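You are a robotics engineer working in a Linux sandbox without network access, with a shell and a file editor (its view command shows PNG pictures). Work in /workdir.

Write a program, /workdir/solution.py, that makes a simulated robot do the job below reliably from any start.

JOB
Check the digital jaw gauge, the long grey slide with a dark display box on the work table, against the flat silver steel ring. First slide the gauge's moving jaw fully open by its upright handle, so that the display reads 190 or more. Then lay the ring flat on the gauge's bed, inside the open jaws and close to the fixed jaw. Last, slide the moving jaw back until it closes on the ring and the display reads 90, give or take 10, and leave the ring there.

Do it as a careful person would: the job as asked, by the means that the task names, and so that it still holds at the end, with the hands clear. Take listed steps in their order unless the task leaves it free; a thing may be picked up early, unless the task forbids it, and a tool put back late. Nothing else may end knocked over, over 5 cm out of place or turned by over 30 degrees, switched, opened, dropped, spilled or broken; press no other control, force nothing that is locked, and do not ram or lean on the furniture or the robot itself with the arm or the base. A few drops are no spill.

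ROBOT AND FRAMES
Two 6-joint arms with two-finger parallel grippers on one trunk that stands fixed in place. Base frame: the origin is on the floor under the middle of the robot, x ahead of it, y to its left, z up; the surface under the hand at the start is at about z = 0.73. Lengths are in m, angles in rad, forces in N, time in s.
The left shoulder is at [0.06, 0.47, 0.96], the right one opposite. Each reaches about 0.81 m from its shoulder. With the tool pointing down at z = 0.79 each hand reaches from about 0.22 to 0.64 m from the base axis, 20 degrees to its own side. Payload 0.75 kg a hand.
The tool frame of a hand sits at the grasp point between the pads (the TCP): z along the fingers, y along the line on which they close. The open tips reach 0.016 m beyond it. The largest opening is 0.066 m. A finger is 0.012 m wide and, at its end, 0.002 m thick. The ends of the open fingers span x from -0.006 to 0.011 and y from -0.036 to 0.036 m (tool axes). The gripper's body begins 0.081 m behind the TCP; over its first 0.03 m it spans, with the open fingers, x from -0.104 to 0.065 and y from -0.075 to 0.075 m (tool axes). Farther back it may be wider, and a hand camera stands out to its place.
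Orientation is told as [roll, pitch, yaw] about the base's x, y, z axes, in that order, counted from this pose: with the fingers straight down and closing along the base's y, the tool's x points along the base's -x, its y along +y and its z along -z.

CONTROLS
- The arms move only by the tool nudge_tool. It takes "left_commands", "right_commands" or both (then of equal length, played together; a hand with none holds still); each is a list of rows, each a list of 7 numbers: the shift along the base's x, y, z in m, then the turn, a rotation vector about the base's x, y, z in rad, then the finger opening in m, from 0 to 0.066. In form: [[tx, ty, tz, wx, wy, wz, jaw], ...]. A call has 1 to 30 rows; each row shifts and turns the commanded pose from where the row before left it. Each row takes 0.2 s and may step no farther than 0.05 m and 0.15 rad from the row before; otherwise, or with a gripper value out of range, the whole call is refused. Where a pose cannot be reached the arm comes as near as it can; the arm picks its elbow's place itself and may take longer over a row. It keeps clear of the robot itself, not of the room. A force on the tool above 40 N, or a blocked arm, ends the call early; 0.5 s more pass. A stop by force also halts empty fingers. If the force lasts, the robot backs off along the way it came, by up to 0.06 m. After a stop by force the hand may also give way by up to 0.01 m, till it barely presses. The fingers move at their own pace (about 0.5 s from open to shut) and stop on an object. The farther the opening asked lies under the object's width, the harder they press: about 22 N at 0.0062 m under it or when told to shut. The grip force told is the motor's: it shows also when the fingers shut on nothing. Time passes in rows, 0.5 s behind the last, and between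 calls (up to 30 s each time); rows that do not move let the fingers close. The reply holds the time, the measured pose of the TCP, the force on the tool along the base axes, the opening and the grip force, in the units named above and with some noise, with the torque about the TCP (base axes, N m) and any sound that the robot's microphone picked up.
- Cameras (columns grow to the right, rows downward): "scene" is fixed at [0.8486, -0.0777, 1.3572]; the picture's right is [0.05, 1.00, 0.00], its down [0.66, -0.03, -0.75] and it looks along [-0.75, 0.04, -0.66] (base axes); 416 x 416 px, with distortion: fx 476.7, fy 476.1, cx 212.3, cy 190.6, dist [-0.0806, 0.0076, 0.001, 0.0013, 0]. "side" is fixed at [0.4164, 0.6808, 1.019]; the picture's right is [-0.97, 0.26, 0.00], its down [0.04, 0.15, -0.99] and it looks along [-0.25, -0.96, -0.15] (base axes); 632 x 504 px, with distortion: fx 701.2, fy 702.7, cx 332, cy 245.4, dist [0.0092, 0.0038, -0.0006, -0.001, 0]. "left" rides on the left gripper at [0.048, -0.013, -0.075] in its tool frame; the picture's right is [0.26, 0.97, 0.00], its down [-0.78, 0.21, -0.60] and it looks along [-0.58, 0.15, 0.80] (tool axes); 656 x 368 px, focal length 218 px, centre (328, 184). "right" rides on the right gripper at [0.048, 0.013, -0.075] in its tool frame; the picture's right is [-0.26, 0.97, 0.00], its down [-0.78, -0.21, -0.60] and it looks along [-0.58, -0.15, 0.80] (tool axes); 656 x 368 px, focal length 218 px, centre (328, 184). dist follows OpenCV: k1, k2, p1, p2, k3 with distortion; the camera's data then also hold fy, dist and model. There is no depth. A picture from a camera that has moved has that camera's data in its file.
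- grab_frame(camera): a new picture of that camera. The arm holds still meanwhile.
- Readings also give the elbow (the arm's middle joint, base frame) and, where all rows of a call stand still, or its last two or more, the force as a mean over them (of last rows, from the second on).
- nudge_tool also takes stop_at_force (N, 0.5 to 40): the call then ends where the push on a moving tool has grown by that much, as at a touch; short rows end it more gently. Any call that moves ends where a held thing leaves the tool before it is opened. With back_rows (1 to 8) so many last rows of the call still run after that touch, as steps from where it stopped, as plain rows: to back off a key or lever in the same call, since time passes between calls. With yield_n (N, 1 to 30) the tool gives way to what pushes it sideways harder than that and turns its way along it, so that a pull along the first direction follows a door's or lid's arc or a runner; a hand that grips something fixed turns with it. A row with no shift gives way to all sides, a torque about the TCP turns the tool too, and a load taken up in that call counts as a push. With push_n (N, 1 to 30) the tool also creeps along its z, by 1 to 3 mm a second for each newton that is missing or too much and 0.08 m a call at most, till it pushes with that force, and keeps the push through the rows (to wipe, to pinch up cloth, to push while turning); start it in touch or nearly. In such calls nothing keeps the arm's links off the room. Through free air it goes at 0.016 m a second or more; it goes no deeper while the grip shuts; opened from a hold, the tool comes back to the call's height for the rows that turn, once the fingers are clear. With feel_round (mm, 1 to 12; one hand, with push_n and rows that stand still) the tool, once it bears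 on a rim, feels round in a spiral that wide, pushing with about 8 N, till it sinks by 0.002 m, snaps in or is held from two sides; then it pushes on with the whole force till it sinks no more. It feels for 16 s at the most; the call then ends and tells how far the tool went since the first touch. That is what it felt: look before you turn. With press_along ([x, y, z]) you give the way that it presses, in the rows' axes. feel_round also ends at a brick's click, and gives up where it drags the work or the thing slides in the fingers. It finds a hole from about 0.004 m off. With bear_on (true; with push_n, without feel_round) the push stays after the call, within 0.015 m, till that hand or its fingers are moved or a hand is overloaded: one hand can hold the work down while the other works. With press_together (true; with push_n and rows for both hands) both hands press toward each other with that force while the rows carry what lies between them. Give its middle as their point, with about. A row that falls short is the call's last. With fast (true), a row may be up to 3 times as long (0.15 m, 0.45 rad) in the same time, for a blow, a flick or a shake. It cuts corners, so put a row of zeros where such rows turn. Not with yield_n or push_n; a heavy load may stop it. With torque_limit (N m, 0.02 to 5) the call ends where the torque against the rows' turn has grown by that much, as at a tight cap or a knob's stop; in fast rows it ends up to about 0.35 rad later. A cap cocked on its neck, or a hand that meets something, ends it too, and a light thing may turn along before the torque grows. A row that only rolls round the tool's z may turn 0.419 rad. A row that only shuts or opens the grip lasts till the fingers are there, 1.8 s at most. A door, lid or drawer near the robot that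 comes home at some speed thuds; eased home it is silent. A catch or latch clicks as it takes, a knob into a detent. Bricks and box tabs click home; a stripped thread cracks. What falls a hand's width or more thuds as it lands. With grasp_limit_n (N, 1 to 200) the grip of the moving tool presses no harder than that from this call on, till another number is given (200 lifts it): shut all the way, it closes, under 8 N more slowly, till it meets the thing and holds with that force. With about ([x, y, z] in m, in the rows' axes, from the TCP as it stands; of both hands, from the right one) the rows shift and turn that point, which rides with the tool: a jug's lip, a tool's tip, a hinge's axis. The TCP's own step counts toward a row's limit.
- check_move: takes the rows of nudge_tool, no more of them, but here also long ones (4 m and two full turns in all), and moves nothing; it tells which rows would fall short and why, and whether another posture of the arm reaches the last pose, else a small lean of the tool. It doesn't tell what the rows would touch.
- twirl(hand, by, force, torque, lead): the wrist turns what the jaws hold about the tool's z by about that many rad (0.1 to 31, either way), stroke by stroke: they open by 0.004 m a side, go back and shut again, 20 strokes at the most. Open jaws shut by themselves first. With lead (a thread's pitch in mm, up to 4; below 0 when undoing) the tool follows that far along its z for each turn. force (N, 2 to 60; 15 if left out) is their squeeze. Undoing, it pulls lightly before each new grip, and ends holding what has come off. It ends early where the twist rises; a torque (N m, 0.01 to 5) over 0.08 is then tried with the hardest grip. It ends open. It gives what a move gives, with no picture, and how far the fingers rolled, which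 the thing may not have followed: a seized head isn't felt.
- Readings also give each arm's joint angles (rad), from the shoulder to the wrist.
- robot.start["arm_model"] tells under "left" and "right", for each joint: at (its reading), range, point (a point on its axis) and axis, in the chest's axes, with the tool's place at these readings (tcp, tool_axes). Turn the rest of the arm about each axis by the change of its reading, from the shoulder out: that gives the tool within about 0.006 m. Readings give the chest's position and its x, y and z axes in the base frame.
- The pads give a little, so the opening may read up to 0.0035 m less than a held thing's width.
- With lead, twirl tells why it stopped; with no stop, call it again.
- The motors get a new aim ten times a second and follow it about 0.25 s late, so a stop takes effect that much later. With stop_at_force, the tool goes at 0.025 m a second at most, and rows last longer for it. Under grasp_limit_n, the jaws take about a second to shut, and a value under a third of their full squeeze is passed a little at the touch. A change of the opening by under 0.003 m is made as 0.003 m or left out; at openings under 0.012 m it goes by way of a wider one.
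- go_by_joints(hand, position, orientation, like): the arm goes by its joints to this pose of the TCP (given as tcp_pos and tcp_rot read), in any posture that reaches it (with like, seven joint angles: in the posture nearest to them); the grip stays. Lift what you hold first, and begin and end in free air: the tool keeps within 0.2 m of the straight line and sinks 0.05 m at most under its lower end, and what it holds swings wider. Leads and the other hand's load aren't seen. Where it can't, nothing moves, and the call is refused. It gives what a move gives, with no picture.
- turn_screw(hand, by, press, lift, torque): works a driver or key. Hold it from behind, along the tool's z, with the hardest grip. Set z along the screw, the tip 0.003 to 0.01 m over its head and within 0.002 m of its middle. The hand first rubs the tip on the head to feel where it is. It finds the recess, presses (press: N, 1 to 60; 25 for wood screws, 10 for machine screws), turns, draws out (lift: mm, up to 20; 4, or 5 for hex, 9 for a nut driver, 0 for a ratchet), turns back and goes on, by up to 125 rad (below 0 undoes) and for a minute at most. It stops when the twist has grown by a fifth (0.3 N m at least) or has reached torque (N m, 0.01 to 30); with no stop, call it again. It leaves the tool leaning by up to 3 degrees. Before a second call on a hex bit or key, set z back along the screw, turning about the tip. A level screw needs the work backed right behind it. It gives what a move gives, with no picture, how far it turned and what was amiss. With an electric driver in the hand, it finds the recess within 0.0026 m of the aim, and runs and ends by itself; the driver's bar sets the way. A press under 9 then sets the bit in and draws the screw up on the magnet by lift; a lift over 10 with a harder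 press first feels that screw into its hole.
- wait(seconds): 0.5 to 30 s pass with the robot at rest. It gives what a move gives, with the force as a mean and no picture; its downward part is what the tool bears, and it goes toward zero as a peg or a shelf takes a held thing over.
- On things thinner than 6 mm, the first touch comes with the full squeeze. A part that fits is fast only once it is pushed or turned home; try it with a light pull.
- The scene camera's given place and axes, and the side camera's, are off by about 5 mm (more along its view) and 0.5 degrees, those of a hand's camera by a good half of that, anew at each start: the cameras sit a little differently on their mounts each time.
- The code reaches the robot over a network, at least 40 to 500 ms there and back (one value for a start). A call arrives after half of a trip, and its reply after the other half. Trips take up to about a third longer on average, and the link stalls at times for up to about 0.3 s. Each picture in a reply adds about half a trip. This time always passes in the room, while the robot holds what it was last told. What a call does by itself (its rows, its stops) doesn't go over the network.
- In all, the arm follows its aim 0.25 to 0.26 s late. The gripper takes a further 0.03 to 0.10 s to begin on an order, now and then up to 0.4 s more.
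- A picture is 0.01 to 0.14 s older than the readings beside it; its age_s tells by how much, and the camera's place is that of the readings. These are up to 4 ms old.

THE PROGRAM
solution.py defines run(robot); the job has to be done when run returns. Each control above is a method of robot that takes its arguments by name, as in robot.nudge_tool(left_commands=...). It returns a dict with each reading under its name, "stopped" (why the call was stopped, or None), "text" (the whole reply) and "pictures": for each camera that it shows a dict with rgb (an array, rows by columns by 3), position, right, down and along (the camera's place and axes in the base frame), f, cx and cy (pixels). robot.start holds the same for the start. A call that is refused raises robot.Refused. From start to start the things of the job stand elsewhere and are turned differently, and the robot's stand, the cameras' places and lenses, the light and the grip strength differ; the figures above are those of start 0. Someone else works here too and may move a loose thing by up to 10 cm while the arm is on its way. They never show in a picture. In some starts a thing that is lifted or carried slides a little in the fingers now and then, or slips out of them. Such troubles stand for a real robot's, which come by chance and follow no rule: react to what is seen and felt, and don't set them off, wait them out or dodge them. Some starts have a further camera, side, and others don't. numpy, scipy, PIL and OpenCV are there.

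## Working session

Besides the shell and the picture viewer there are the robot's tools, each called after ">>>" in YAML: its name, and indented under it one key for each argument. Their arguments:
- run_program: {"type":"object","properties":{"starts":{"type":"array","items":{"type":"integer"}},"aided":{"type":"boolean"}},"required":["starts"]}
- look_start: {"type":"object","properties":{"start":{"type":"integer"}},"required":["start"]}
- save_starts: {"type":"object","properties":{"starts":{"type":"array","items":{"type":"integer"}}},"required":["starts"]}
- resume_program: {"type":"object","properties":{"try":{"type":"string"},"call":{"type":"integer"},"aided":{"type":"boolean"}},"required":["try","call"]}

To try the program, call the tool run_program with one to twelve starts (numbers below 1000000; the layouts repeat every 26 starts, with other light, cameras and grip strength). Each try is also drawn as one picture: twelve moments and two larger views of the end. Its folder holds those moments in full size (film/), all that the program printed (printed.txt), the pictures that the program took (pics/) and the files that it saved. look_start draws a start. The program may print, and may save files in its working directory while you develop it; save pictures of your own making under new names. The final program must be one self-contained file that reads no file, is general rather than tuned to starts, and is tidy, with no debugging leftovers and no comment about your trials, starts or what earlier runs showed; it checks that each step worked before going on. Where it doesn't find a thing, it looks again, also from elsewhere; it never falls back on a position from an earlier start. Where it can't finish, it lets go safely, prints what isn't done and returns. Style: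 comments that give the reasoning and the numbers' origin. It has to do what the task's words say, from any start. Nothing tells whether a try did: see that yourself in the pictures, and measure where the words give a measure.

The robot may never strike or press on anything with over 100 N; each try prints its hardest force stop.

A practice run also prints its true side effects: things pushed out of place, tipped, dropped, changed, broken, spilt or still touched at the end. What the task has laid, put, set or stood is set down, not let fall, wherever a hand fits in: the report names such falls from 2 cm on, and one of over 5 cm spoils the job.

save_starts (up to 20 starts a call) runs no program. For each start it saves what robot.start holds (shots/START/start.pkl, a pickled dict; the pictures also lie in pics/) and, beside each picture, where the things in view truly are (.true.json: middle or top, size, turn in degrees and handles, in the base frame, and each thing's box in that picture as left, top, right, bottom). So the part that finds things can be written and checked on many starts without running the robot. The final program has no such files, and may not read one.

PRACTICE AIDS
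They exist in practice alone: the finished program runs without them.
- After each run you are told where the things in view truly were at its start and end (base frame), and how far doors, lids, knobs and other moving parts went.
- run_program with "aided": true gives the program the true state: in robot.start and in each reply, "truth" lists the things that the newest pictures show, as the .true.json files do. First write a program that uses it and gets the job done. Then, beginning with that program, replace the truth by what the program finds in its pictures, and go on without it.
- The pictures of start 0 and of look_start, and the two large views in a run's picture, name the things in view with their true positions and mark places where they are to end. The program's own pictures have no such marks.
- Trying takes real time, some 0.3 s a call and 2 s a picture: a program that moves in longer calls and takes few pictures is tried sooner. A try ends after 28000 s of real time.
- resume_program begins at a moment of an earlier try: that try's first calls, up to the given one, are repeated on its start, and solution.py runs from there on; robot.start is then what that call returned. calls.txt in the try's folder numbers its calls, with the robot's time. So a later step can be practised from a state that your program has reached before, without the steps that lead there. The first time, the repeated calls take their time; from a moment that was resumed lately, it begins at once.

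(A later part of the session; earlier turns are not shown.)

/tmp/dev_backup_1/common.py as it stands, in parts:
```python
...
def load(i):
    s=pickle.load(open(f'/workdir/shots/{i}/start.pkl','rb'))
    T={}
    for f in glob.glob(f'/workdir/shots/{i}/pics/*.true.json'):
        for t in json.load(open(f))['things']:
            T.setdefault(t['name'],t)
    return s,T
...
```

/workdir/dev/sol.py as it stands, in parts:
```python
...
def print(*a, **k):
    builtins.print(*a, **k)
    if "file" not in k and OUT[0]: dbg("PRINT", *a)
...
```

>>> run_program:
  starts: [230,231,232,233,234,235,236,237,238,239,240,241]

```text
start 230: the program ran to its end; ended at 267 s after 173 calls; force stops 1, the hardest at 40 N; side effects: none; picture: runs/039_start230/film.png
truly, at the start (base frame, m): sliding gauge jaw middle [0.449, -0.098, 0.782], slid to 0.19 (shut 0.0, open 0.2); ring gauge middle [0.245, -0.008, 0.739], turned 0.0 degrees; jaw gauge bed top [0.441, -0.067, 0.752], turned 103.0 degrees; aluminium blank middle [0.294, -0.268, 0.801], turned 90.0 degrees; aluminium blank middle [0.611, 0.086, 0.793], turned 90.0 degrees; nylon blank middle [0.317, -0.363, 0.801], turned 90.0 degrees; stepped pin middle [0.529, 0.303, 0.792], turned 90.0 degrees; digital kitchen scale middle [0.325, 0.296, 0.739], turned 103.0 degrees; stepped pin middle [0.62, 0.222, 0.792], turned 90.0 degrees; digital kitchen scale tare button middle [0.396, 0.369, 0.749], slid to -0.0 (shut 0.0, open 0.002); blank tray middle [0.364, -0.352, 0.745], turned 103.0 degrees; aluminium blank middle [0.339, -0.459, 0.801], turned 90.0 degrees; brass slug middle [0.616, -0.067, 0.75], turned 90.0 degrees; steel v-block middle [0.607, -0.336, 0.758], turned 107.0 degrees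; small spray bottle trigger middle [0.75, 0.361, 0.91], turned to -0.0 degrees (shut 0.0, open 20.0)
truly, at the end (base frame, m): sliding gauge jaw middle [0.431, -0.021, 0.782], slid to 0.1113 (shut 0.0, open 0.2); ring gauge middle [0.444, -0.077, 0.761], turned -7.0 degrees; jaw gauge bed top [0.441, -0.067, 0.752], turned 103.0 degrees; aluminium blank middle [0.339, -0.459, 0.801], turned 90.0 degrees; nylon blank middle [0.317, -0.363, 0.801], turned 90.0 degrees; aluminium blank middle [0.294, -0.268, 0.801], turned 90.0 degrees; digital kitchen scale tare button middle [0.396, 0.369, 0.749], slid to -0.0 (shut 0.0, open 0.002); blank tray middle [0.364, -0.352, 0.745], turned 103.0 degrees; green parts bin middle [0.417, -0.617, 0.765], turned 105.0 degrees; digital kitchen scale middle [0.325, 0.296, 0.739], turned 103.0 degrees; chip brush middle [0.128, 0.394, 0.738], turned -177.0 degrees; stepped pin middle [0.529, 0.303, 0.792], turned 90.0 degrees
truly, parts that move: sliding gauge jaw slides from 0 (shut) to 200 (open) mm: 190 at the start, -0 to 190 on the way, 111.3 at the end; digital kitchen scale tare button slides from 0 (shut) to 2 (open) mm: -0 at the start, -0 to -0 on the way, -0 at the end; small spray bottle trigger turns from 0 (shut) to 20 (open) degrees: -0 at the start, -0 to -0 on the way, -0 at the end
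Looking again, since the ring is not where it was
Looking again, since stopped in row 5 (left hand): the force on the tool passed its limit at 40 N (the readings are from after the stop); the commanded pose is now the measured one
Done: the jaw is closed on the ring, at a gap of 89 mm.

start 231: the program ran to its end; ended at 226 s after 161 calls; force stops 0; side effects: none; picture: runs/039_start231/film.png
truly, at the start (base frame, m): sliding gauge jaw middle [0.449, -0.098, 0.782], slid to 0.19 (shut 0.0, open 0.2); ring gauge middle [0.253, -0.032, 0.739], turned 180.0 degrees; jaw gauge bed top [0.441, -0.067, 0.752], turned 103.0 degrees; aluminium blank middle [0.294, -0.268, 0.801], turned 90.0 degrees; nylon blank middle [0.317, -0.363, 0.801], turned 90.0 degrees; aluminium blank middle [0.611, 0.086, 0.793], turned 90.0 degrees; stepped pin middle [0.529, 0.303, 0.792], turned 90.0 degrees; digital kitchen scale middle [0.325, 0.296, 0.739], turned 103.0 degrees; blank tray middle [0.364, -0.352, 0.745], turned 103.0 degrees; stepped pin middle [0.62, 0.221, 0.792], turned 90.0 degrees; digital kitchen scale tare button middle [0.396, 0.369, 0.749], slid to -0.0 (shut 0.0, open 0.002); brass slug middle [0.616, -0.067, 0.75], turned 90.0 degrees; aluminium blank middle [0.339, -0.459, 0.801], turned 90.0 degrees; steel v-block middle [0.607, -0.336, 0.758], turned 107.0 degrees; steel slug middle [0.702, -0.17, 0.755], turned 90.0 degrees; small spray bottle trigger middle [0.75, 0.361, 0.91], turned to -0.0 degrees (shut 0.0, open 20.0)
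truly, at the end (base frame, m): sliding gauge jaw middle [0.431, -0.021, 0.782], slid to 0.1108 (shut 0.0, open 0.2); ring gauge middle [0.443, -0.078, 0.761], turned -159.0 degrees; jaw gauge bed top [0.441, -0.067, 0.752], turned 103.0 degrees; aluminium blank middle [0.339, -0.459, 0.801], turned 90.0 degrees; nylon blank middle [0.317, -0.363, 0.801], turned 90.0 degrees; aluminium blank middle [0.294, -0.268, 0.801], turned 90.0 degrees; blank tray middle [0.364, -0.352, 0.745], turned 103.0 degrees; green parts bin middle [0.416, -0.617, 0.765], turned 105.0 degrees; digital kitchen scale middle [0.325, 0.296, 0.739], turned 103.0 degrees; stepped pin middle [0.529, 0.303, 0.792], turned 90.0 degrees
truly, parts that move: sliding gauge jaw slides from 0 (shut) to 200 (open) mm: 190 at the start, -0 to 190 on the way, 110.8 at the end; digital kitchen scale tare button slides from 0 (shut) to 2 (open) mm: -0 at the start, -0 to -0 on the way, -0 at the end; small spray bottle trigger turns from 0 (shut) to 20 (open) degrees: -0 at the start, -0 to -0 on the way, -0 at the end
Done: the jaw is closed on the ring, at a gap of 90 mm.

start 232: the program ran to its end; ended at 416 s after 277 calls; force stops 0; side effects: none; picture: runs/039_start232/film.png
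truly, at the start (base frame, m): sliding gauge jaw middle [0.449, -0.098, 0.782], slid to 0.19 (shut 0.0, open 0.2); ring gauge middle [0.27, 0.062, 0.739], turned 180.0 degrees; jaw gauge bed top [0.441, -0.067, 0.752], turned 103.0 degrees; stepped pin middle [0.529, 0.303, 0.792], turned 90.0 degrees; stepped pin middle [0.62, 0.221, 0.792], turned 90.0 degrees; digital kitchen scale middle [0.325, 0.296, 0.739], turned 103.0 degrees; aluminium blank middle [0.294, -0.268, 0.801], turned 90.0 degrees; digital kitchen scale tare button middle [0.396, 0.369, 0.749], slid to -0.0 (shut 0.0, open 0.002); aluminium blank middle [0.611, 0.086, 0.793], turned 90.0 degrees; nylon blank middle [0.317, -0.363, 0.801], turned 90.0 degrees; small spray bottle trigger middle [0.75, 0.361, 0.91], turned to -0.0 degrees (shut 0.0, open 20.0); blank tray middle [0.364, -0.352, 0.745], turned 103.0 degrees; rubber stamp middle [0.402, 0.54, 0.769], turned 103.0 degrees; small spray bottle middle [0.75, 0.392, 0.842], turned 90.0 degrees; brass slug middle [0.616, -0.067, 0.75], turned 90.0 degrees; aluminium blank middle [0.339, -0.459, 0.801], turned 90.0 degrees
truly, at the end (base frame, m): sliding gauge jaw middle [0.43, -0.02, 0.782], slid to 0.11 (shut 0.0, open 0.2); ring gauge middle [0.443, -0.077, 0.761], turned -165.0 degrees; jaw gauge bed top [0.441, -0.067, 0.752], turned 103.0 degrees; aluminium blank middle [0.339, -0.459, 0.801], turned 90.0 degrees; nylon blank middle [0.317, -0.363, 0.801], turned 90.0 degrees; aluminium blank middle [0.294, -0.268, 0.801], turned 90.0 degrees; blank tray middle [0.364, -0.352, 0.745], turned 103.0 degrees; digital kitchen scale tare button middle [0.396, 0.369, 0.749], slid to -0.0 (shut 0.0, open 0.002); green parts bin middle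 [0.416, -0.617, 0.765], turned 105.0 degrees; digital kitchen scale middle [0.325, 0.296, 0.739], turned 103.0 degrees; chip brush middle [0.128, 0.393, 0.738], turned -177.0 degrees; stepped pin middle [0.529, 0.303, 0.792], turned 90.0 degrees; steel v-block middle [0.607, -0.336, 0.758], turned 107.0 degrees
truly, parts that move: sliding gauge jaw slides from 0 (shut) to 200 (open) mm: 190 at the start, -0 to 190 on the way, 110 at the end; digital kitchen scale tare button slides from 0 (shut) to 2 (open) mm: -0 at the start, -0 to -0 on the way, -0 at the end; small spray bottle trigger turns from 0 (shut) to 20 (open) degrees: -0 at the start, -0 to -0 on the way, -0 at the end
The carry was held up: stopped in row 6 (right hand): the held thing left the tool; the commanded pose is now the measured one
Looking again, since the ring is not in the fingers
The carry was held up: stopped in row 14 (right hand): the held thing left the tool; the commanded pose is now the measured one
Looking again, since the ring is not in the fingers
Looking again, since the ring is not where it was
The carry was held up: stopped in row 10 (right hand): the held thing left the tool; the commanded pose is now the measured one
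Looking again, since the ring is not in the fingers
Looking again, since the ring is not where it was
Done: the jaw is closed on the ring, at a gap of 90 mm.

start 233: the program ran to its end; ended at 244 s after 150 calls; force stops 0; side effects: none; picture: runs/039_start233/film.png
truly, at the start (base frame, m): sliding gauge jaw middle [0.499, -0.198, 0.782], slid to 0.19 (shut 0.0, open 0.2); ring gauge middle [0.268, -0.159, 0.739], turned -90.0 degrees; jaw gauge bed top [0.491, -0.167, 0.752], turned 103.0 degrees; aluminium blank middle [0.344, -0.368, 0.801], turned 90.0 degrees; nylon blank middle [0.367, -0.463, 0.801], turned 90.0 degrees; digital kitchen scale middle [0.375, 0.196, 0.739], turned 103.0 degrees; blank tray middle [0.415, -0.452, 0.745], turned 103.0 degrees; aluminium blank middle [0.389, -0.559, 0.801], turned 90.0 degrees; digital kitchen scale tare button middle [0.446, 0.269, 0.749], slid to -0.0 (shut 0.0, open 0.002); stepped pin middle [0.579, 0.203, 0.792], turned 90.0 degrees; chip brush middle [0.178, 0.294, 0.738], turned -177.0 degrees; brass slug middle [0.666, -0.167, 0.75], turned 90.0 degrees
truly, at the end (base frame, m): sliding gauge jaw middle [0.48, -0.121, 0.782], slid to 0.1104 (shut 0.0, open 0.2); ring gauge middle [0.494, -0.177, 0.761], turned -71.0 degrees; jaw gauge bed top [0.491, -0.167, 0.752], turned 103.0 degrees; nylon blank middle [0.367, -0.463, 0.801], turned 90.0 degrees; aluminium blank middle [0.344, -0.368, 0.801], turned 90.0 degrees; aluminium blank middle [0.389, -0.559, 0.801], turned 90.0 degrees; blank tray middle [0.415, -0.452, 0.745], turned 103.0 degrees; rubber stamp middle [0.451, 0.44, 0.769], turned 103.0 degrees; ink pad middle [0.39, 0.57, 0.738], turned 103.0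 degrees; chip brush middle [0.178, 0.294, 0.738], turned -177.0 degrees; digital kitchen scale tare button middle [0.446, 0.269, 0.749], slid to -0.0 (shut 0.0, open 0.002); digital kitchen scale middle [0.375, 0.196, 0.739], turned 103.0 degrees; green parts bin middle [0.467, -0.717, 0.765], turned 105.0 degrees; batch card middle [0.537, 0.645, 0.73], turned 107.0 degrees; marker pen middle [0.603, 0.496, 0.739], turned 163.0 degrees
truly, parts that move: sliding gauge jaw slides from 0 (shut) to 200 (open) mm: 190 at the start, -0 to 190 on the way, 110.4 at the end; digital kitchen scale tare button slides from 0 (shut) to 2 (open) mm: -0 at the start, -0 to -0 on the way, -0 at the end; small spray bottle trigger turns from 0 (shut) to 20 (open) degrees: -0 at the start, -0 to -0 on the way, -0 at the end
The carry was held up: stopped in row 17 (right hand): the held thing left the tool; the commanded pose is now the measured one
Looking again, since the ring is not in the fingers
Looking again, since the ring is not where it was
Done: the jaw is closed on the ring, at a gap of 87 mm.

start 234: the program ran to its end; ended at 271 s after 162 calls; force stops 0; side effects: none; picture: runs/039_start234/film.png
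truly, at the start (base frame, m): sliding gauge jaw middle [0.449, -0.098, 0.782], slid to 0.19 (shut 0.0, open 0.2); ring gauge middle [0.234, 0.041, 0.739], turned -1.0 degrees; jaw gauge bed top [0.441, -0.067, 0.752], turned 103.0 degrees; aluminium blank middle [0.294, -0.268, 0.801], turned 90.0 degrees; nylon blank middle [0.317, -0.363, 0.801], turned 90.0 degrees; digital kitchen scale middle [0.325, 0.296, 0.739], turned 103.0 degrees; blank tray middle [0.364, -0.352, 0.745], turned 103.0 degrees; stepped pin middle [0.529, 0.303, 0.792], turned 90.0 degrees; digital kitchen scale tare button middle [0.396, 0.369, 0.749], slid to -0.0 (shut 0.0, open 0.002); aluminium blank middle [0.611, 0.086, 0.793], turned 90.0 degrees; aluminium blank middle [0.339, -0.459, 0.801], turned 90.0 degrees; stepped pin middle [0.62, 0.221, 0.792], turned 90.0 degrees; brass slug middle [0.616, -0.067, 0.75], turned 90.0 degrees; steel v-block middle [0.607, -0.336, 0.758], turned 107.0 degrees; steel slug middle [0.702, -0.17, 0.755], turned 90.0 degrees; chip brush middle [0.128, 0.393, 0.738], turned -177.0 degrees
truly, at the end (base frame, m): sliding gauge jaw middle [0.43, -0.021, 0.782], slid to 0.1102 (shut 0.0, open 0.2); ring gauge middle [0.444, -0.077, 0.761], turned 9.0 degrees; jaw gauge bed top [0.441, -0.067, 0.752], turned 103.0 degrees; aluminium blank middle [0.339, -0.459, 0.801], turned 90.0 degrees; nylon blank middle [0.317, -0.363, 0.801], turned 90.0 degrees; aluminium blank middle [0.294, -0.268, 0.801], turned 90.0 degrees; digital kitchen scale tare button middle [0.396, 0.369, 0.749], slid to -0.0 (shut 0.0, open 0.002); blank tray middle [0.364, -0.352, 0.745], turned 103.0 degrees; green parts bin middle [0.416, -0.617, 0.765], turned 105.0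 degrees; digital kitchen scale middle [0.325, 0.296, 0.739], turned 103.0 degrees; chip brush middle [0.128, 0.393, 0.738], turned -177.0 degrees; stepped pin middle [0.529, 0.303, 0.792], turned 90.0 degrees
truly, parts that move: sliding gauge jaw slides from 0 (shut) to 200 (open) mm: 190 at the start, -0 to 190 on the way, 110.2 at the end; digital kitchen scale tare button slides from 0 (shut) to 2 (open) mm: -0 at the start, -0 to -0 on the way, -0 at the end
Looking again, since the ring is not where it was
Done: the jaw is closed on the ring, at a gap of 90 mm.

start 235: the program ran to its end; ended at 187 s after 126 calls; force stops 0; side effects: none; picture: runs/039_start235/film.png
truly, at the start (base frame, m): sliding gauge jaw middle [0.549, -0.248, 0.782], slid to 0.19 (shut 0.0, open 0.2); ring gauge middle [0.313, -0.145, 0.739], turned -179.0 degrees; jaw gauge bed top [0.541, -0.217, 0.752], turned 103.0 degrees; aluminium blank middle [0.394, -0.418, 0.801], turned 90.0 degrees; nylon blank middle [0.417, -0.513, 0.801], turned 90.0 degrees; digital kitchen scale middle [0.425, 0.146, 0.739], turned 103.0 degrees; blank tray middle [0.464, -0.502, 0.745], turned 103.0 degrees; aluminium blank middle [0.439, -0.609, 0.801], turned 90.0 degrees; chip brush middle [0.228, 0.243, 0.738], turned -177.0 degrees; stepped pin middle [0.629, 0.153, 0.792], turned 90.0 degrees; steel v-block middle [0.707, -0.486, 0.758], turned 107.0 degrees; brass slug middle [0.716, -0.217, 0.75], turned 90.0 degrees; aluminium blank middle [0.711, -0.064, 0.793], turned 90.0 degrees; steel slug middle [0.802, -0.32, 0.755], turned 90.0 degrees; stepped pin middle [0.72, 0.071, 0.792], turned 90.0 degrees
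truly, at the end (base frame, m): sliding gauge jaw middle [0.53, -0.17, 0.782], slid to 0.1101 (shut 0.0, open 0.2); ring gauge middle [0.542, -0.227, 0.761], turned -134.0 degrees; jaw gauge bed top [0.541, -0.217, 0.752], turned 103.0 degrees; aluminium blank middle [0.394, -0.418, 0.801], turned 90.0 degrees; nylon blank middle [0.417, -0.513, 0.801], turned 90.0 degrees; aluminium blank middle [0.439, -0.609, 0.801], turned 90.0 degrees; blank tray middle [0.464, -0.502, 0.745], turned 103.0 degrees; ink pad middle [0.441, 0.519, 0.738], turned 103.0 degrees; chip brush middle [0.228, 0.243, 0.738], turned -177.0 degrees
truly, parts that move: sliding gauge jaw slides from 0 (shut) to 200 (open) mm: 190 at the start, -0 to 190 on the way, 110.1 at the end; small spray bottle trigger turns from 0 (shut) to 20 (open) degrees: -0 at the start, -0 to -0 on the way, -0 at the end; digital kitchen scale tare button slides from 0 (shut) to 2 (open) mm: -0 at the start, -0 to -0 on the way, -0 at the end
Looking again, since the ring is not where it was
The carry was held up: stopped in row 6 (right hand): the held thing left the tool; the commanded pose is now the measured one
Looking again, since the ring is not in the fingers
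Done: the jaw is closed on the ring, at a gap of 90 mm.

start 236: the program ran to its end; ended at 130 s after 85 calls; force stops 0; side effects: none; picture: runs/039_start236/film.png
truly, at the start (base frame, m): sliding gauge jaw middle [0.499, -0.148, 0.782], slid to 0.19 (shut 0.0, open 0.2); ring gauge middle [0.304, -0.074, 0.739], turned -179.0 degrees; jaw gauge bed top [0.491, -0.117, 0.752], turned 103.0 degrees; aluminium blank middle [0.344, -0.318, 0.801], turned 90.0 degrees; nylon blank middle [0.367, -0.413, 0.801], turned 90.0 degrees; digital kitchen scale middle [0.375, 0.246, 0.739], turned 103.0 degrees; blank tray middle [0.414, -0.402, 0.745], turned 103.0 degrees; digital kitchen scale tare button middle [0.446, 0.319, 0.749], slid to -0.0 (shut 0.0, open 0.002); stepped pin middle [0.579, 0.253, 0.792], turned 90.0 degrees; aluminium blank middle [0.389, -0.509, 0.801], turned 90.0 degrees; chip brush middle [0.178, 0.343, 0.738], turned -177.0 degrees; aluminium blank middle [0.661, 0.036, 0.793], turned 90.0 degrees; brass slug middle [0.666, -0.117, 0.75], turned 90.0 degrees; stepped pin middle [0.67, 0.171, 0.792], turned 90.0 degrees; steel v-block middle [0.657, -0.386, 0.758], turned 107.0 degrees
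truly, at the end (base frame, m): sliding gauge jaw middle [0.48, -0.07, 0.782], slid to 0.1097 (shut 0.0, open 0.2); ring gauge middle [0.494, -0.125, 0.761], turned 118.0 degrees; jaw gauge bed top [0.491, -0.117, 0.752], turned 103.0 degrees; nylon blank middle [0.367, -0.413, 0.801], turned 90.0 degrees; aluminium blank middle [0.389, -0.509, 0.801], turned 90.0 degrees; aluminium blank middle [0.344, -0.318, 0.801], turned 90.0 degrees; rubber stamp middle [0.452, 0.49, 0.769], turned 103.0 degrees; blank tray middle [0.414, -0.402, 0.745], turned 103.0 degrees; chip brush middle [0.178, 0.343, 0.738], turned -177.0 degrees; ink pad middle [0.391, 0.619, 0.738], turned 103.0 degrees; digital kitchen scale tare button middle [0.446, 0.319, 0.749], slid to -0.0 (shut 0.0, open 0.002); digital kitchen scale middle [0.375, 0.246, 0.739], turned 103.0 degrees; green parts bin middle [0.466, -0.667, 0.765], turned 105.0 degrees
truly, parts that move: sliding gauge jaw slides from 0 (shut) to 200 (open) mm: 190 at the start, -0 to 190.4 on the way, 109.7 at the end; digital kitchen scale tare button slides from 0 (shut) to 2 (open) mm: -0 at the start, -0 to -0 on the way, -0 at the end; small spray bottle trigger turns from 0 (shut) to 20 (open) degrees: -0 at the start, -0 to -0 on the way, -0 at the end
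Done: the jaw is closed on the ring, at a gap of 91 mm.

start 237: the program ran to its end; ended at 158 s after 94 calls; force stops 0; side effects: none; picture: runs/039_start237/film.png
truly, at the start (base frame, m): sliding gauge jaw middle [0.499, -0.148, 0.782], slid to 0.19 (shut 0.0, open 0.2); ring gauge middle [0.274, -0.126, 0.739], turned -89.0 degrees; jaw gauge bed top [0.491, -0.117, 0.752], turned 103.0 degrees; aluminium blank middle [0.344, -0.318, 0.801], turned 90.0 degrees; nylon blank middle [0.367, -0.413, 0.801], turned 90.0 degrees; blank tray middle [0.414, -0.402, 0.745], turned 103.0 degrees; aluminium blank middle [0.389, -0.509, 0.801], turned 90.0 degrees; digital kitchen scale middle [0.375, 0.246, 0.739], turned 103.0 degrees; steel v-block middle [0.657, -0.386, 0.758], turned 107.0 degrees; digital kitchen scale tare button middle [0.446, 0.319, 0.749], slid to -0.0 (shut 0.0, open 0.002); brass slug middle [0.666, -0.117, 0.75], turned 90.0 degrees; stepped pin middle [0.579, 0.253, 0.792], turned 90.0 degrees; steel slug middle [0.752, -0.22, 0.755], turned 90.0 degrees; aluminium blank middle [0.661, 0.036, 0.793], turned 90.0 degrees; chip brush middle [0.178, 0.343, 0.738], turned -177.0 degrees; stepped pin middle [0.67, 0.171, 0.792], turned 90.0 degrees
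truly, at the end (base frame, m): sliding gauge jaw middle [0.481, -0.071, 0.782], slid to 0.1111 (shut 0.0, open 0.2); ring gauge middle [0.497, -0.127, 0.761], turned -68.0 degrees; jaw gauge bed top [0.491, -0.117, 0.752], turned 103.0 degrees; nylon blank middle [0.367, -0.413, 0.801], turned 90.0 degrees; aluminium blank middle [0.389, -0.509, 0.801], turned 90.0 degrees; aluminium blank middle [0.344, -0.318, 0.801], turned 90.0 degrees; rubber stamp middle [0.452, 0.49, 0.769], turned 103.0 degrees; blank tray middle [0.414, -0.402, 0.745], turned 103.0 degrees; chip brush middle [0.178, 0.343, 0.738], turned -177.0 degrees; ink pad middle [0.391, 0.619, 0.738], turned 103.0 degrees; digital kitchen scale tare button middle [0.446, 0.319, 0.749], slid to -0.0 (shut 0.0, open 0.002); digital kitchen scale middle [0.375, 0.246, 0.739], turned 103.0 degrees; green parts bin middle [0.466, -0.667, 0.765], turned 105.0 degrees
truly, parts that move: sliding gauge jaw slides from 0 (shut) to 200 (open) mm: 190 at the start, -0 to 191 on the way, 111.1 at the end; digital kitchen scale tare button slides from 0 (shut) to 2 (open) mm: -0 at the start, -0 to -0 on the way, -0 at the end; small spray bottle trigger turns from 0 (shut) to 20 (open) degrees: -0 at the start, -0 to -0 on the way, -0 at the end
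Done: the jaw is closed on the ring, at a gap of 89 mm.

start 238: the program ran to its end; ended at 130 s after 94 calls; force stops 1, the hardest at 40 N; side effects: none; picture: runs/039_start238/film.png
truly, at the start (base frame, m): sliding gauge jaw middle [0.549, -0.248, 0.782], slid to 0.19 (shut 0.0, open 0.2); ring gauge middle [0.299, -0.12, 0.739], turned 90.0 degrees; jaw gauge bed top [0.541, -0.217, 0.752], turned 103.0 degrees; aluminium blank middle [0.394, -0.418, 0.801], turned 90.0 degrees; nylon blank middle [0.417, -0.513, 0.801], turned 90.0 degrees; digital kitchen scale middle [0.425, 0.146, 0.739], turned 103.0 degrees; blank tray middle [0.464, -0.502, 0.745], turned 103.0 degrees; aluminium blank middle [0.439, -0.609, 0.801], turned 90.0 degrees; digital kitchen scale tare button middle [0.496, 0.219, 0.749], slid to -0.0 (shut 0.0, open 0.002); chip brush middle [0.228, 0.243, 0.738], turned -177.0 degrees; stepped pin middle [0.629, 0.153, 0.792], turned 90.0 degrees; stepped pin middle [0.72, 0.071, 0.792], turned 90.0 degrees; aluminium blank middle [0.711, -0.064, 0.793], turned 90.0 degrees
truly, at the end (base frame, m): sliding gauge jaw middle [0.53, -0.17, 0.782], slid to 0.1101 (shut 0.0, open 0.2); ring gauge middle [0.542, -0.227, 0.761], turned 101.0 degrees; jaw gauge bed top [0.541, -0.217, 0.752], turned 103.0 degrees; aluminium blank middle [0.394, -0.418, 0.801], turned 90.0 degrees; nylon blank middle [0.417, -0.513, 0.801], turned 90.0 degrees; aluminium blank middle [0.439, -0.609, 0.801], turned 90.0 degrees; blank tray middle [0.464, -0.502, 0.745], turned 103.0 degrees; ink pad middle [0.441, 0.519, 0.738], turned 103.0 degrees; chip brush middle [0.228, 0.243, 0.738], turned -177.0 degrees; digital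 kitchen scale tare button middle [0.496, 0.219, 0.749], slid to -0.0 (shut 0.0, open 0.002)
truly, parts that move: sliding gauge jaw slides from 0 (shut) to 200 (open) mm: 190 at the start, -0 to 190 on the way, 110.1 at the end; digital kitchen scale tare button slides from 0 (shut) to 2 (open) mm: -0 at the start, -0 to -0 on the way, -0 at the end; small spray bottle trigger turns from 0 (shut) to 20 (open) degrees: -0 at the start, -0 to -0 on the way, -0 at the end
Looking again, since stopped in row 5 (right hand): the force on the tool passed its limit at 40 N (the readings are from after the stop); the commanded pose is now the measured one
Done: the jaw is closed on the ring, at a gap of 90 mm.

start 239: the program ran to its end; ended at 137 s after 91 calls; force stops 0; side effects: none; picture: runs/039_start239/film.png
truly, at the start (base frame, m): sliding gauge jaw middle [0.457, 0.318, 0.782], slid to 0.19 (shut 0.0, open 0.2); ring gauge middle [0.221, 0.237, 0.739], turned 46.0 degrees; jaw gauge bed top [0.43, 0.335, 0.752], turned 148.0 degrees; aluminium blank middle [0.442, 0.563, 0.793], turned 135.0 degrees; aluminium blank middle [0.468, 0.089, 0.801], turned 135.0 degrees; brass slug middle [0.554, 0.459, 0.75], turned 135.0 degrees; stepped pin middle [0.353, 0.666, 0.792], turned 135.0 degrees; nylon blank middle [0.552, 0.038, 0.801], turned 135.0 degrees; stepped pin middle [0.231, 0.659, 0.792], turned 135.0 degrees; blank tray middle [0.577, 0.079, 0.745], turned 148.0 degrees; steel slug middle [0.687, 0.446, 0.755], turned 135.0 degrees; digital kitchen scale middle [0.091, 0.51, 0.739], turned 148.0 degrees; aluminium blank middle [0.635, -0.014, 0.801], turned 135.0 degrees; oil can middle [0.531, 0.742, 0.823], turned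 135.0 degrees
truly, at the end (base frame, m): sliding gauge jaw middle [0.39, 0.36, 0.782], slid to 0.111 (shut 0.0, open 0.2); ring gauge middle [0.439, 0.33, 0.761], turned 97.0 degrees; jaw gauge bed top [0.43, 0.335, 0.752], turned 148.0 degrees; aluminium blank middle [0.442, 0.563, 0.793], turned 135.0 degrees; stepped pin middle [0.231, 0.659, 0.792], turned 135.0 degrees; stepped pin middle [0.353, 0.666, 0.792], turned 135.0 degrees; digital kitchen scale middle [0.091, 0.51, 0.739], turned 148.0 degrees; brass slug middle [0.554, 0.459, 0.75], turned 135.0 degrees
truly, parts that move: sliding gauge jaw slides from 0 (shut) to 200 (open) mm: 190 at the start, -0 to 190 on the way, 111 at the end
Done: the jaw is closed on the ring, at a gap of 90 mm.

start 240: the program ran to its end; ended at 167 s after 118 calls; force stops 0; side effects: none; picture: runs/039_start240/film.png
truly, at the start (base frame, m): sliding gauge jaw middle [0.449, -0.048, 0.782], slid to 0.19 (shut 0.0, open 0.2); ring gauge middle [0.273, 0.02, 0.739], turned 1.0 degrees; jaw gauge bed top [0.441, -0.017, 0.752], turned 103.0 degrees; aluminium blank middle [0.294, -0.218, 0.801], turned 90.0 degrees; nylon blank middle [0.317, -0.313, 0.801], turned 90.0 degrees; blank tray middle [0.364, -0.302, 0.745], turned 103.0 degrees; digital kitchen scale middle [0.325, 0.346, 0.739], turned 103.0 degrees; aluminium blank middle [0.339, -0.409, 0.801], turned 90.0 degrees; stepped pin middle [0.529, 0.353, 0.792], turned 90.0 degrees; digital kitchen scale tare button middle [0.396, 0.419, 0.749], slid to -0.0 (shut 0.0, open 0.002); aluminium blank middle [0.611, 0.136, 0.793], turned 90.0 degrees; stepped pin middle [0.62, 0.271, 0.792], turned 90.0 degrees; steel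 v-block middle [0.607, -0.286, 0.758], turned 107.0 degrees; brass slug middle [0.616, -0.017, 0.75], turned 90.0 degrees; steel slug middle [0.702, -0.12, 0.755], turned 90.0 degrees; chip brush middle [0.128, 0.443, 0.738], turned -177.0 degrees
truly, at the end (base frame, m): sliding gauge jaw middle [0.431, 0.027, 0.782], slid to 0.1131 (shut 0.0, open 0.2); ring gauge middle [0.446, -0.028, 0.761], turned -2.0 degrees; jaw gauge bed top [0.441, -0.017, 0.752], turned 103.0 degrees; aluminium blank middle [0.339, -0.409, 0.801], turned 90.0 degrees; nylon blank middle [0.317, -0.313, 0.801], turned 90.0 degrees; digital kitchen scale tare button middle [0.396, 0.419, 0.749], slid to -0.0 (shut 0.0, open 0.002); green parts bin middle [0.416, -0.567, 0.765], turned 105.0 degrees; digital kitchen scale middle [0.325, 0.346, 0.739], turned 103.0 degrees; aluminium blank middle [0.294, -0.218, 0.801], turned 90.0 degrees; chip brush middle [0.128, 0.443, 0.738], turned -177.0 degrees; blank tray middle [0.364, -0.302, 0.745], turned 103.0 degrees; stepped pin middle [0.529, 0.353, 0.792], turned 90.0 degrees; marker pen middle [0.553, 0.646, 0.739], turned 163.0 degrees
truly, parts that move: sliding gauge jaw slides from 0 (shut) to 200 (open) mm: 190 at the start, -0 to 190 on the way, 113.1 at the end; digital kitchen scale tare button slides from 0 (shut) to 2 (open) mm: -0 at the start, -0 to -0 on the way, -0 at the end
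Done: the jaw is closed on the ring, at a gap of 87 mm.

start 241: the program ran to its end; ended at 204 s after 120 calls; force stops 0; side effects: none; picture: runs/039_start241/film.png
truly, at the start (base frame, m): sliding gauge jaw middle [0.549, -0.148, 0.782], slid to 0.19 (shut 0.0, open 0.2); ring gauge middle [0.276, -0.038, 0.739], turned -180.0 degrees; jaw gauge bed top [0.541, -0.117, 0.752], turned 103.0 degrees; aluminium blank middle [0.394, -0.318, 0.801], turned 90.0 degrees; nylon blank middle [0.417, -0.413, 0.801], turned 90.0 degrees; blank tray middle [0.464, -0.402, 0.745], turned 103.0 degrees; aluminium blank middle [0.439, -0.509, 0.801], turned 90.0 degrees; digital kitchen scale middle [0.425, 0.246, 0.739], turned 103.0 degrees; digital kitchen scale tare button middle [0.496, 0.319, 0.749], slid to -0.0 (shut 0.0, open 0.002); steel v-block middle [0.707, -0.386, 0.758], turned 107.0 degrees; brass slug middle [0.716, -0.117, 0.75], turned 90.0 degrees; chip brush middle [0.228, 0.343, 0.738], turned -177.0 degrees; stepped pin middle [0.629, 0.253, 0.792], turned 90.0 degrees
truly, at the end (base frame, m): sliding gauge jaw middle [0.531, -0.071, 0.782], slid to 0.1109 (shut 0.0, open 0.2); ring gauge middle [0.544, -0.127, 0.761], turned 35.0 degrees; jaw gauge bed top [0.541, -0.117, 0.752], turned 103.0 degrees; nylon blank middle [0.417, -0.413, 0.801], turned 90.0 degrees; aluminium blank middle [0.439, -0.509, 0.801], turned 90.0 degrees; aluminium blank middle [0.394, -0.318, 0.801], turned 90.0 degrees; blank tray middle [0.464, -0.402, 0.745], turned 103.0 degrees; chip brush middle [0.228, 0.343, 0.738], turned -177.0 degrees; ink pad middle [0.441, 0.619, 0.738], turned 103.0 degrees; digital kitchen scale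 tare button middle [0.496, 0.319, 0.749], slid to -0.0 (shut 0.0, open 0.002); digital kitchen scale middle [0.425, 0.246, 0.739], turned 103.0 degrees; green parts bin middle [0.516, -0.667, 0.765], turned 105.0 degrees
truly, parts that move: sliding gauge jaw slides from 0 (shut) to 200 (open) mm: 190 at the start, -0 to 190.6 on the way, 110.9 at the end; digital kitchen scale tare button slides from 0 (shut) to 2 (open) mm: -0 at the start, -0 to -0 on the way, -0 at the end; small spray bottle trigger turns from 0 (shut) to 20 (open) degrees: -0 at the start, -0 to -0 on the way, -0 at the end
Done: the jaw is closed on the ring, at a gap of 89 mm.
```

View /workdir/runs/039_start232/film.png

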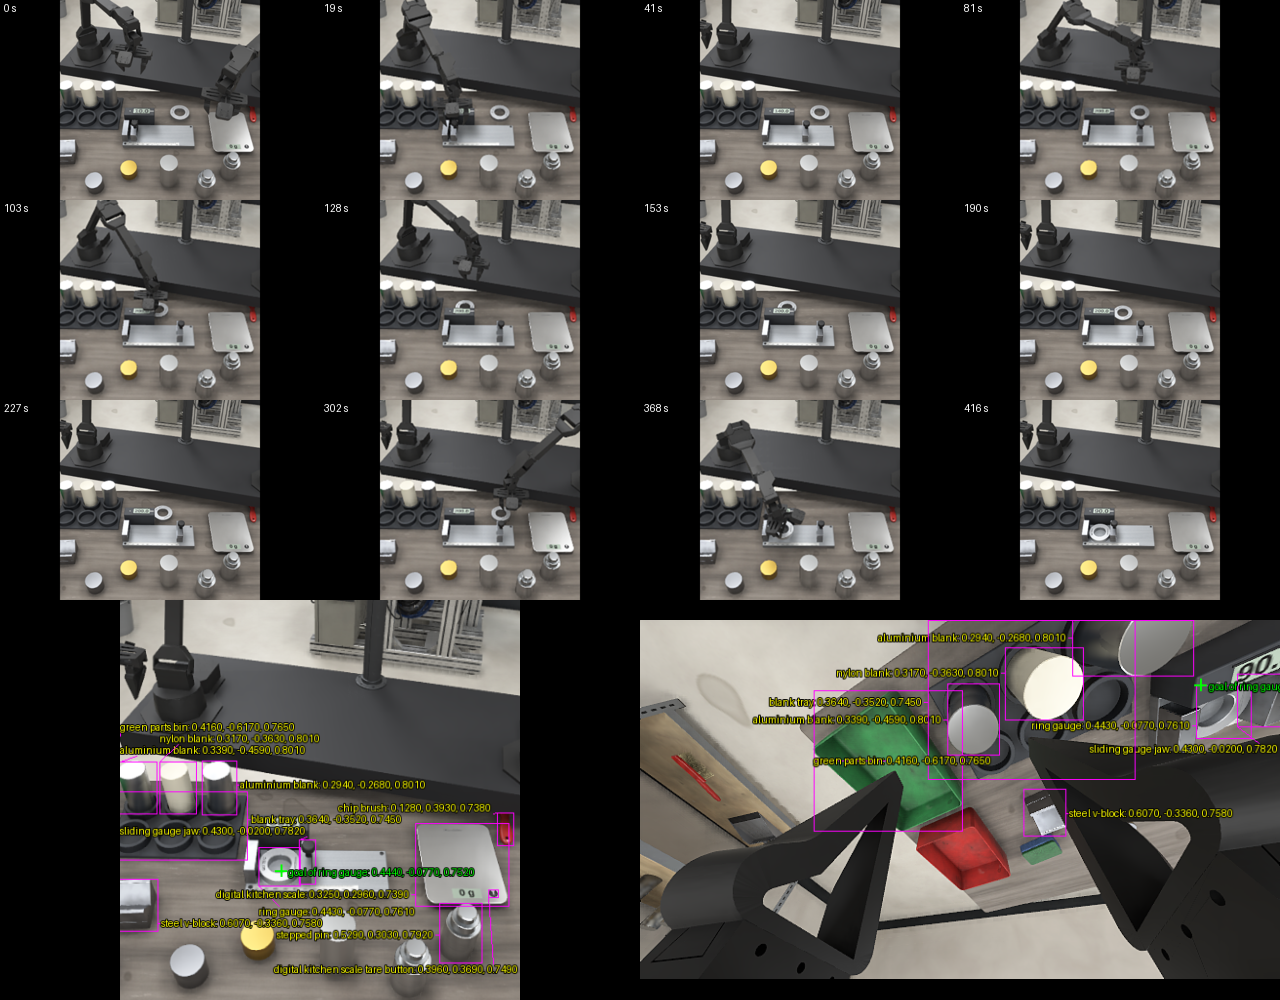

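```bash
cd /workdir; python3 - <<'E'
import json,glob
for r in ('039_start232',):
    print(r)
    for f in sorted(glob.glob(f'/workdir/runs/{r}/pics/*.json'))[18:]:
        d=json.load(open(f)); print(f.split('/')[-1][:-5], [round(x,3) for x in d['position']] if 'scene' not in f else '\n', end=' | ')
    print()
E
```

```text
039_start232
054_left [0.338, 0.062, 0.884] | 056_left [0.334, 0.073, 0.884] | 062_scene 
 | 065_right [0.225, 0.035, 1.006] | 069_right [0.224, 0.035, 0.915] | 074_right [0.225, 0.037, 0.864] | 080_right [0.224, 0.036, 0.828] | 085_right [0.226, 0.038, 0.823] | 087_right [0.228, -0.011, 0.823] | 090_right [0.229, -0.061, 0.822] | 092_right [0.23, -0.112, 0.821] | 094_right [0.228, -0.127, 0.822] | 102_scene 
 | 106_right [0.204, -0.052, 0.993] | 109_right [0.21, -0.05, 0.908] | 113_right [0.217, -0.048, 0.858] | 115_right [0.218, -0.049, 0.824] | 119_right [0.219, -0.048, 0.819] | 122_right [0.22, -0.044, 0.833] | 130_scene 
 | 133_right [0.192, -0.024, 0.997] | 135_right [0.207, -0.028, 0.903] | 138_right [0.22, -0.027, 0.854] | 143_right [0.223, -0.03, 0.821] | 147_right [0.223, -0.029, 0.815] | 149_right [0.222, -0.026, 0.826] | 157_scene 
 | 161_right [0.35, -0.061, 0.998] | 163_right [0.346, -0.064, 0.911] | 165_right [0.346, -0.064, 0.855] | 167_right [0.343, -0.064, 0.824] | 174_scene 
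 | 176_right [0.238, -0.102, 0.987] | 178_right [0.235, -0.087, 0.901] | 181_right [0.236, -0.077, 0.852] | 184_right [0.235, -0.073, 0.818] | 188_right [0.237, -0.07, 0.813] | 190_right [0.236, -0.072, 0.816] | 192_right [0.235, -0.072, 0.821] | 200_scene 
 | 202_right [0.221, -0.055, 1.002] | 205_right [0.226, -0.053, 0.907] | 210_right [0.233, -0.051, 0.86] | 214_scene 
 | 217_left [0.226, 0.083, 0.999] | 219_left [0.221, 0.078, 0.906] | 223_left [0.222, 0.082, 0.856] | 228_left [0.219, 0.082, 0.821] | 232_left [0.221, 0.08, 0.816] | 234_left [0.221, 0.032, 0.816] | 236_left [0.221, -0.018, 0.814] | 239_left [0.221, -0.058, 0.814] | 245_scene 
 | 247_right [0.22, -0.12, 0.994] | 250_right [0.229, -0.113, 0.908] | 252_right [0.235, -0.114, 0.858] | 257_right [0.236, -0.111, 0.823] | 261_right [0.238, -0.109, 0.818] | 263_right [0.237, -0.11, 0.825] | 265_right [0.236, -0.108, 0.917] | 267_right [0.418, -0.158, 0.931] | 269_right [0.458, -0.13, 0.921] | 271_right [0.457, -0.118, 0.896] | 274_right [0.458, -0.116, 0.87] | 276_right [0.458, -0.118, 0.852] | 279_right [0.457, -0.119, 0.845] | 285_scene 
 | 287_left [0.28, 0.09, 0.97] | 289_left [0.307, 0.087, 0.916] | 294_left [0.325, 0.086, 0.873] | 297_left [0.326, 0.085, 0.874] | 300_left [0.326, 0.085, 0.875] | 302_left [0.338, 0.034, 0.875] | 305_left [0.349, -0.013, 0.874] | 307_left [0.351, -0.023, 0.875] | 312_scene 
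 | 
```

```bash
cd /workdir && python3 - <<'E'
import cv2, numpy as np
r='runs/039_start232/pics/'
rows=[]
for pair in (('119','122'),('147','149'),('188','192'),('261','263')):
    rows.append(np.hstack([cv2.putText(cv2.imread(r+n+'_right.png'),n,(10,30),0,1,(0,255,255),2) for n in pair]))
cv2.imwrite('dev/slip232.png',cv2.resize(np.vstack(rows),None,fx=0.85,fy=0.85))
E
grep -l "left the tool" runs/*/printed.txt | while read f; do echo $f $(grep -c "left the tool" $f) $(grep -o "row [0-9]* ([a-z]* hand): the held" $f | tr '\n' ' ' | sed 's/: the held//g'); done
```

```text
runs/018_start36/printed.txt 1 row 7 (right hand)
runs/020_start48/printed.txt 1 row 4 (left hand)
runs/020_start51/printed.txt 1 row 17 (right hand)
runs/022_start64/printed.txt 1 row 6 (right hand)
runs/023_start8/printed.txt 1 row 17 (left hand)
runs/025_start127/printed.txt 1 row 8 (right hand)
runs/032_start180/printed.txt 1 row 9 (right hand)
runs/035_start194/printed.txt 1 row 4 (right hand)
runs/035_start204/printed.txt 1 row 1 (right hand)
runs/037_start223/printed.txt 1 row 11 (right hand)
runs/039_start232/printed.txt 3 row 6 (right hand) row 14 (right hand) row 10 (right hand)
runs/039_start233/printed.txt 1 row 17 (right hand)
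runs/039_start235/printed.txt 1 row 6 (right hand)
```

View /workdir/dev/slip232.png

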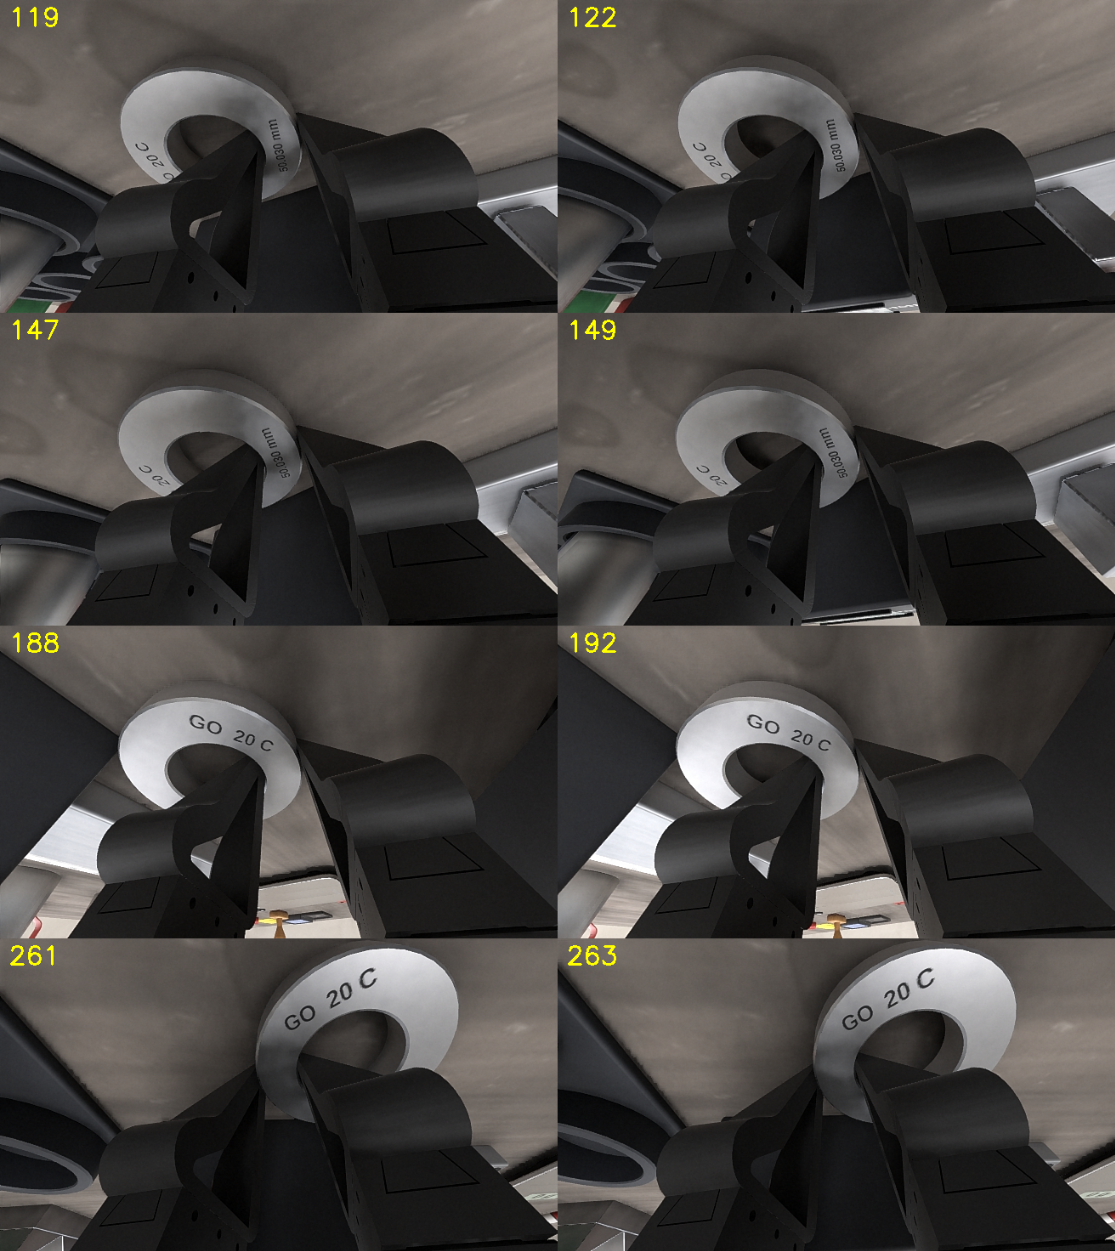

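```bash
cd /workdir && md5sum solution.py dev/final_b.py runs/039_start241/solution.py && grep -nE "open\(|pickle|truth|DBG|dbg\(" solution.py; F=$(ls runs/03[5679]_start*/printed.txt); echo "tries $(echo $F | wc -w)"; echo "done $(grep -l '^Done' $F | wc -l)"; echo "slips: $(grep -lE 'left the tool|not in the fingers' $F | sed 's/.*start//; s/\/.*//' | tr '\n' ' ')"; echo "force stops: $(grep -l 'passed its limit' $F | sed 's/.*start//; s/\/.*//' | tr '\n' ' ')"; echo "ring elsewhere: $(grep -l 'not where it was' $F | wc -l)"; echo "short: $(grep -l 'fallen short' $F | sed 's/.*start//; s/\/.*//' | tr '\n' ' ')"
```

```text
16114d1517fc9585c78262208fb0485a  solution.py
16114d1517fc9585c78262208fb0485a  dev/final_b.py
16114d1517fc9585c78262208fb0485a  runs/039_start241/solution.py
tries 48
done 48
slips: 194 204 223 232 233 235 
force stops: 196 198 200 201 215 227 229 230 238 
ring elsewhere: 18
short: 201 
```

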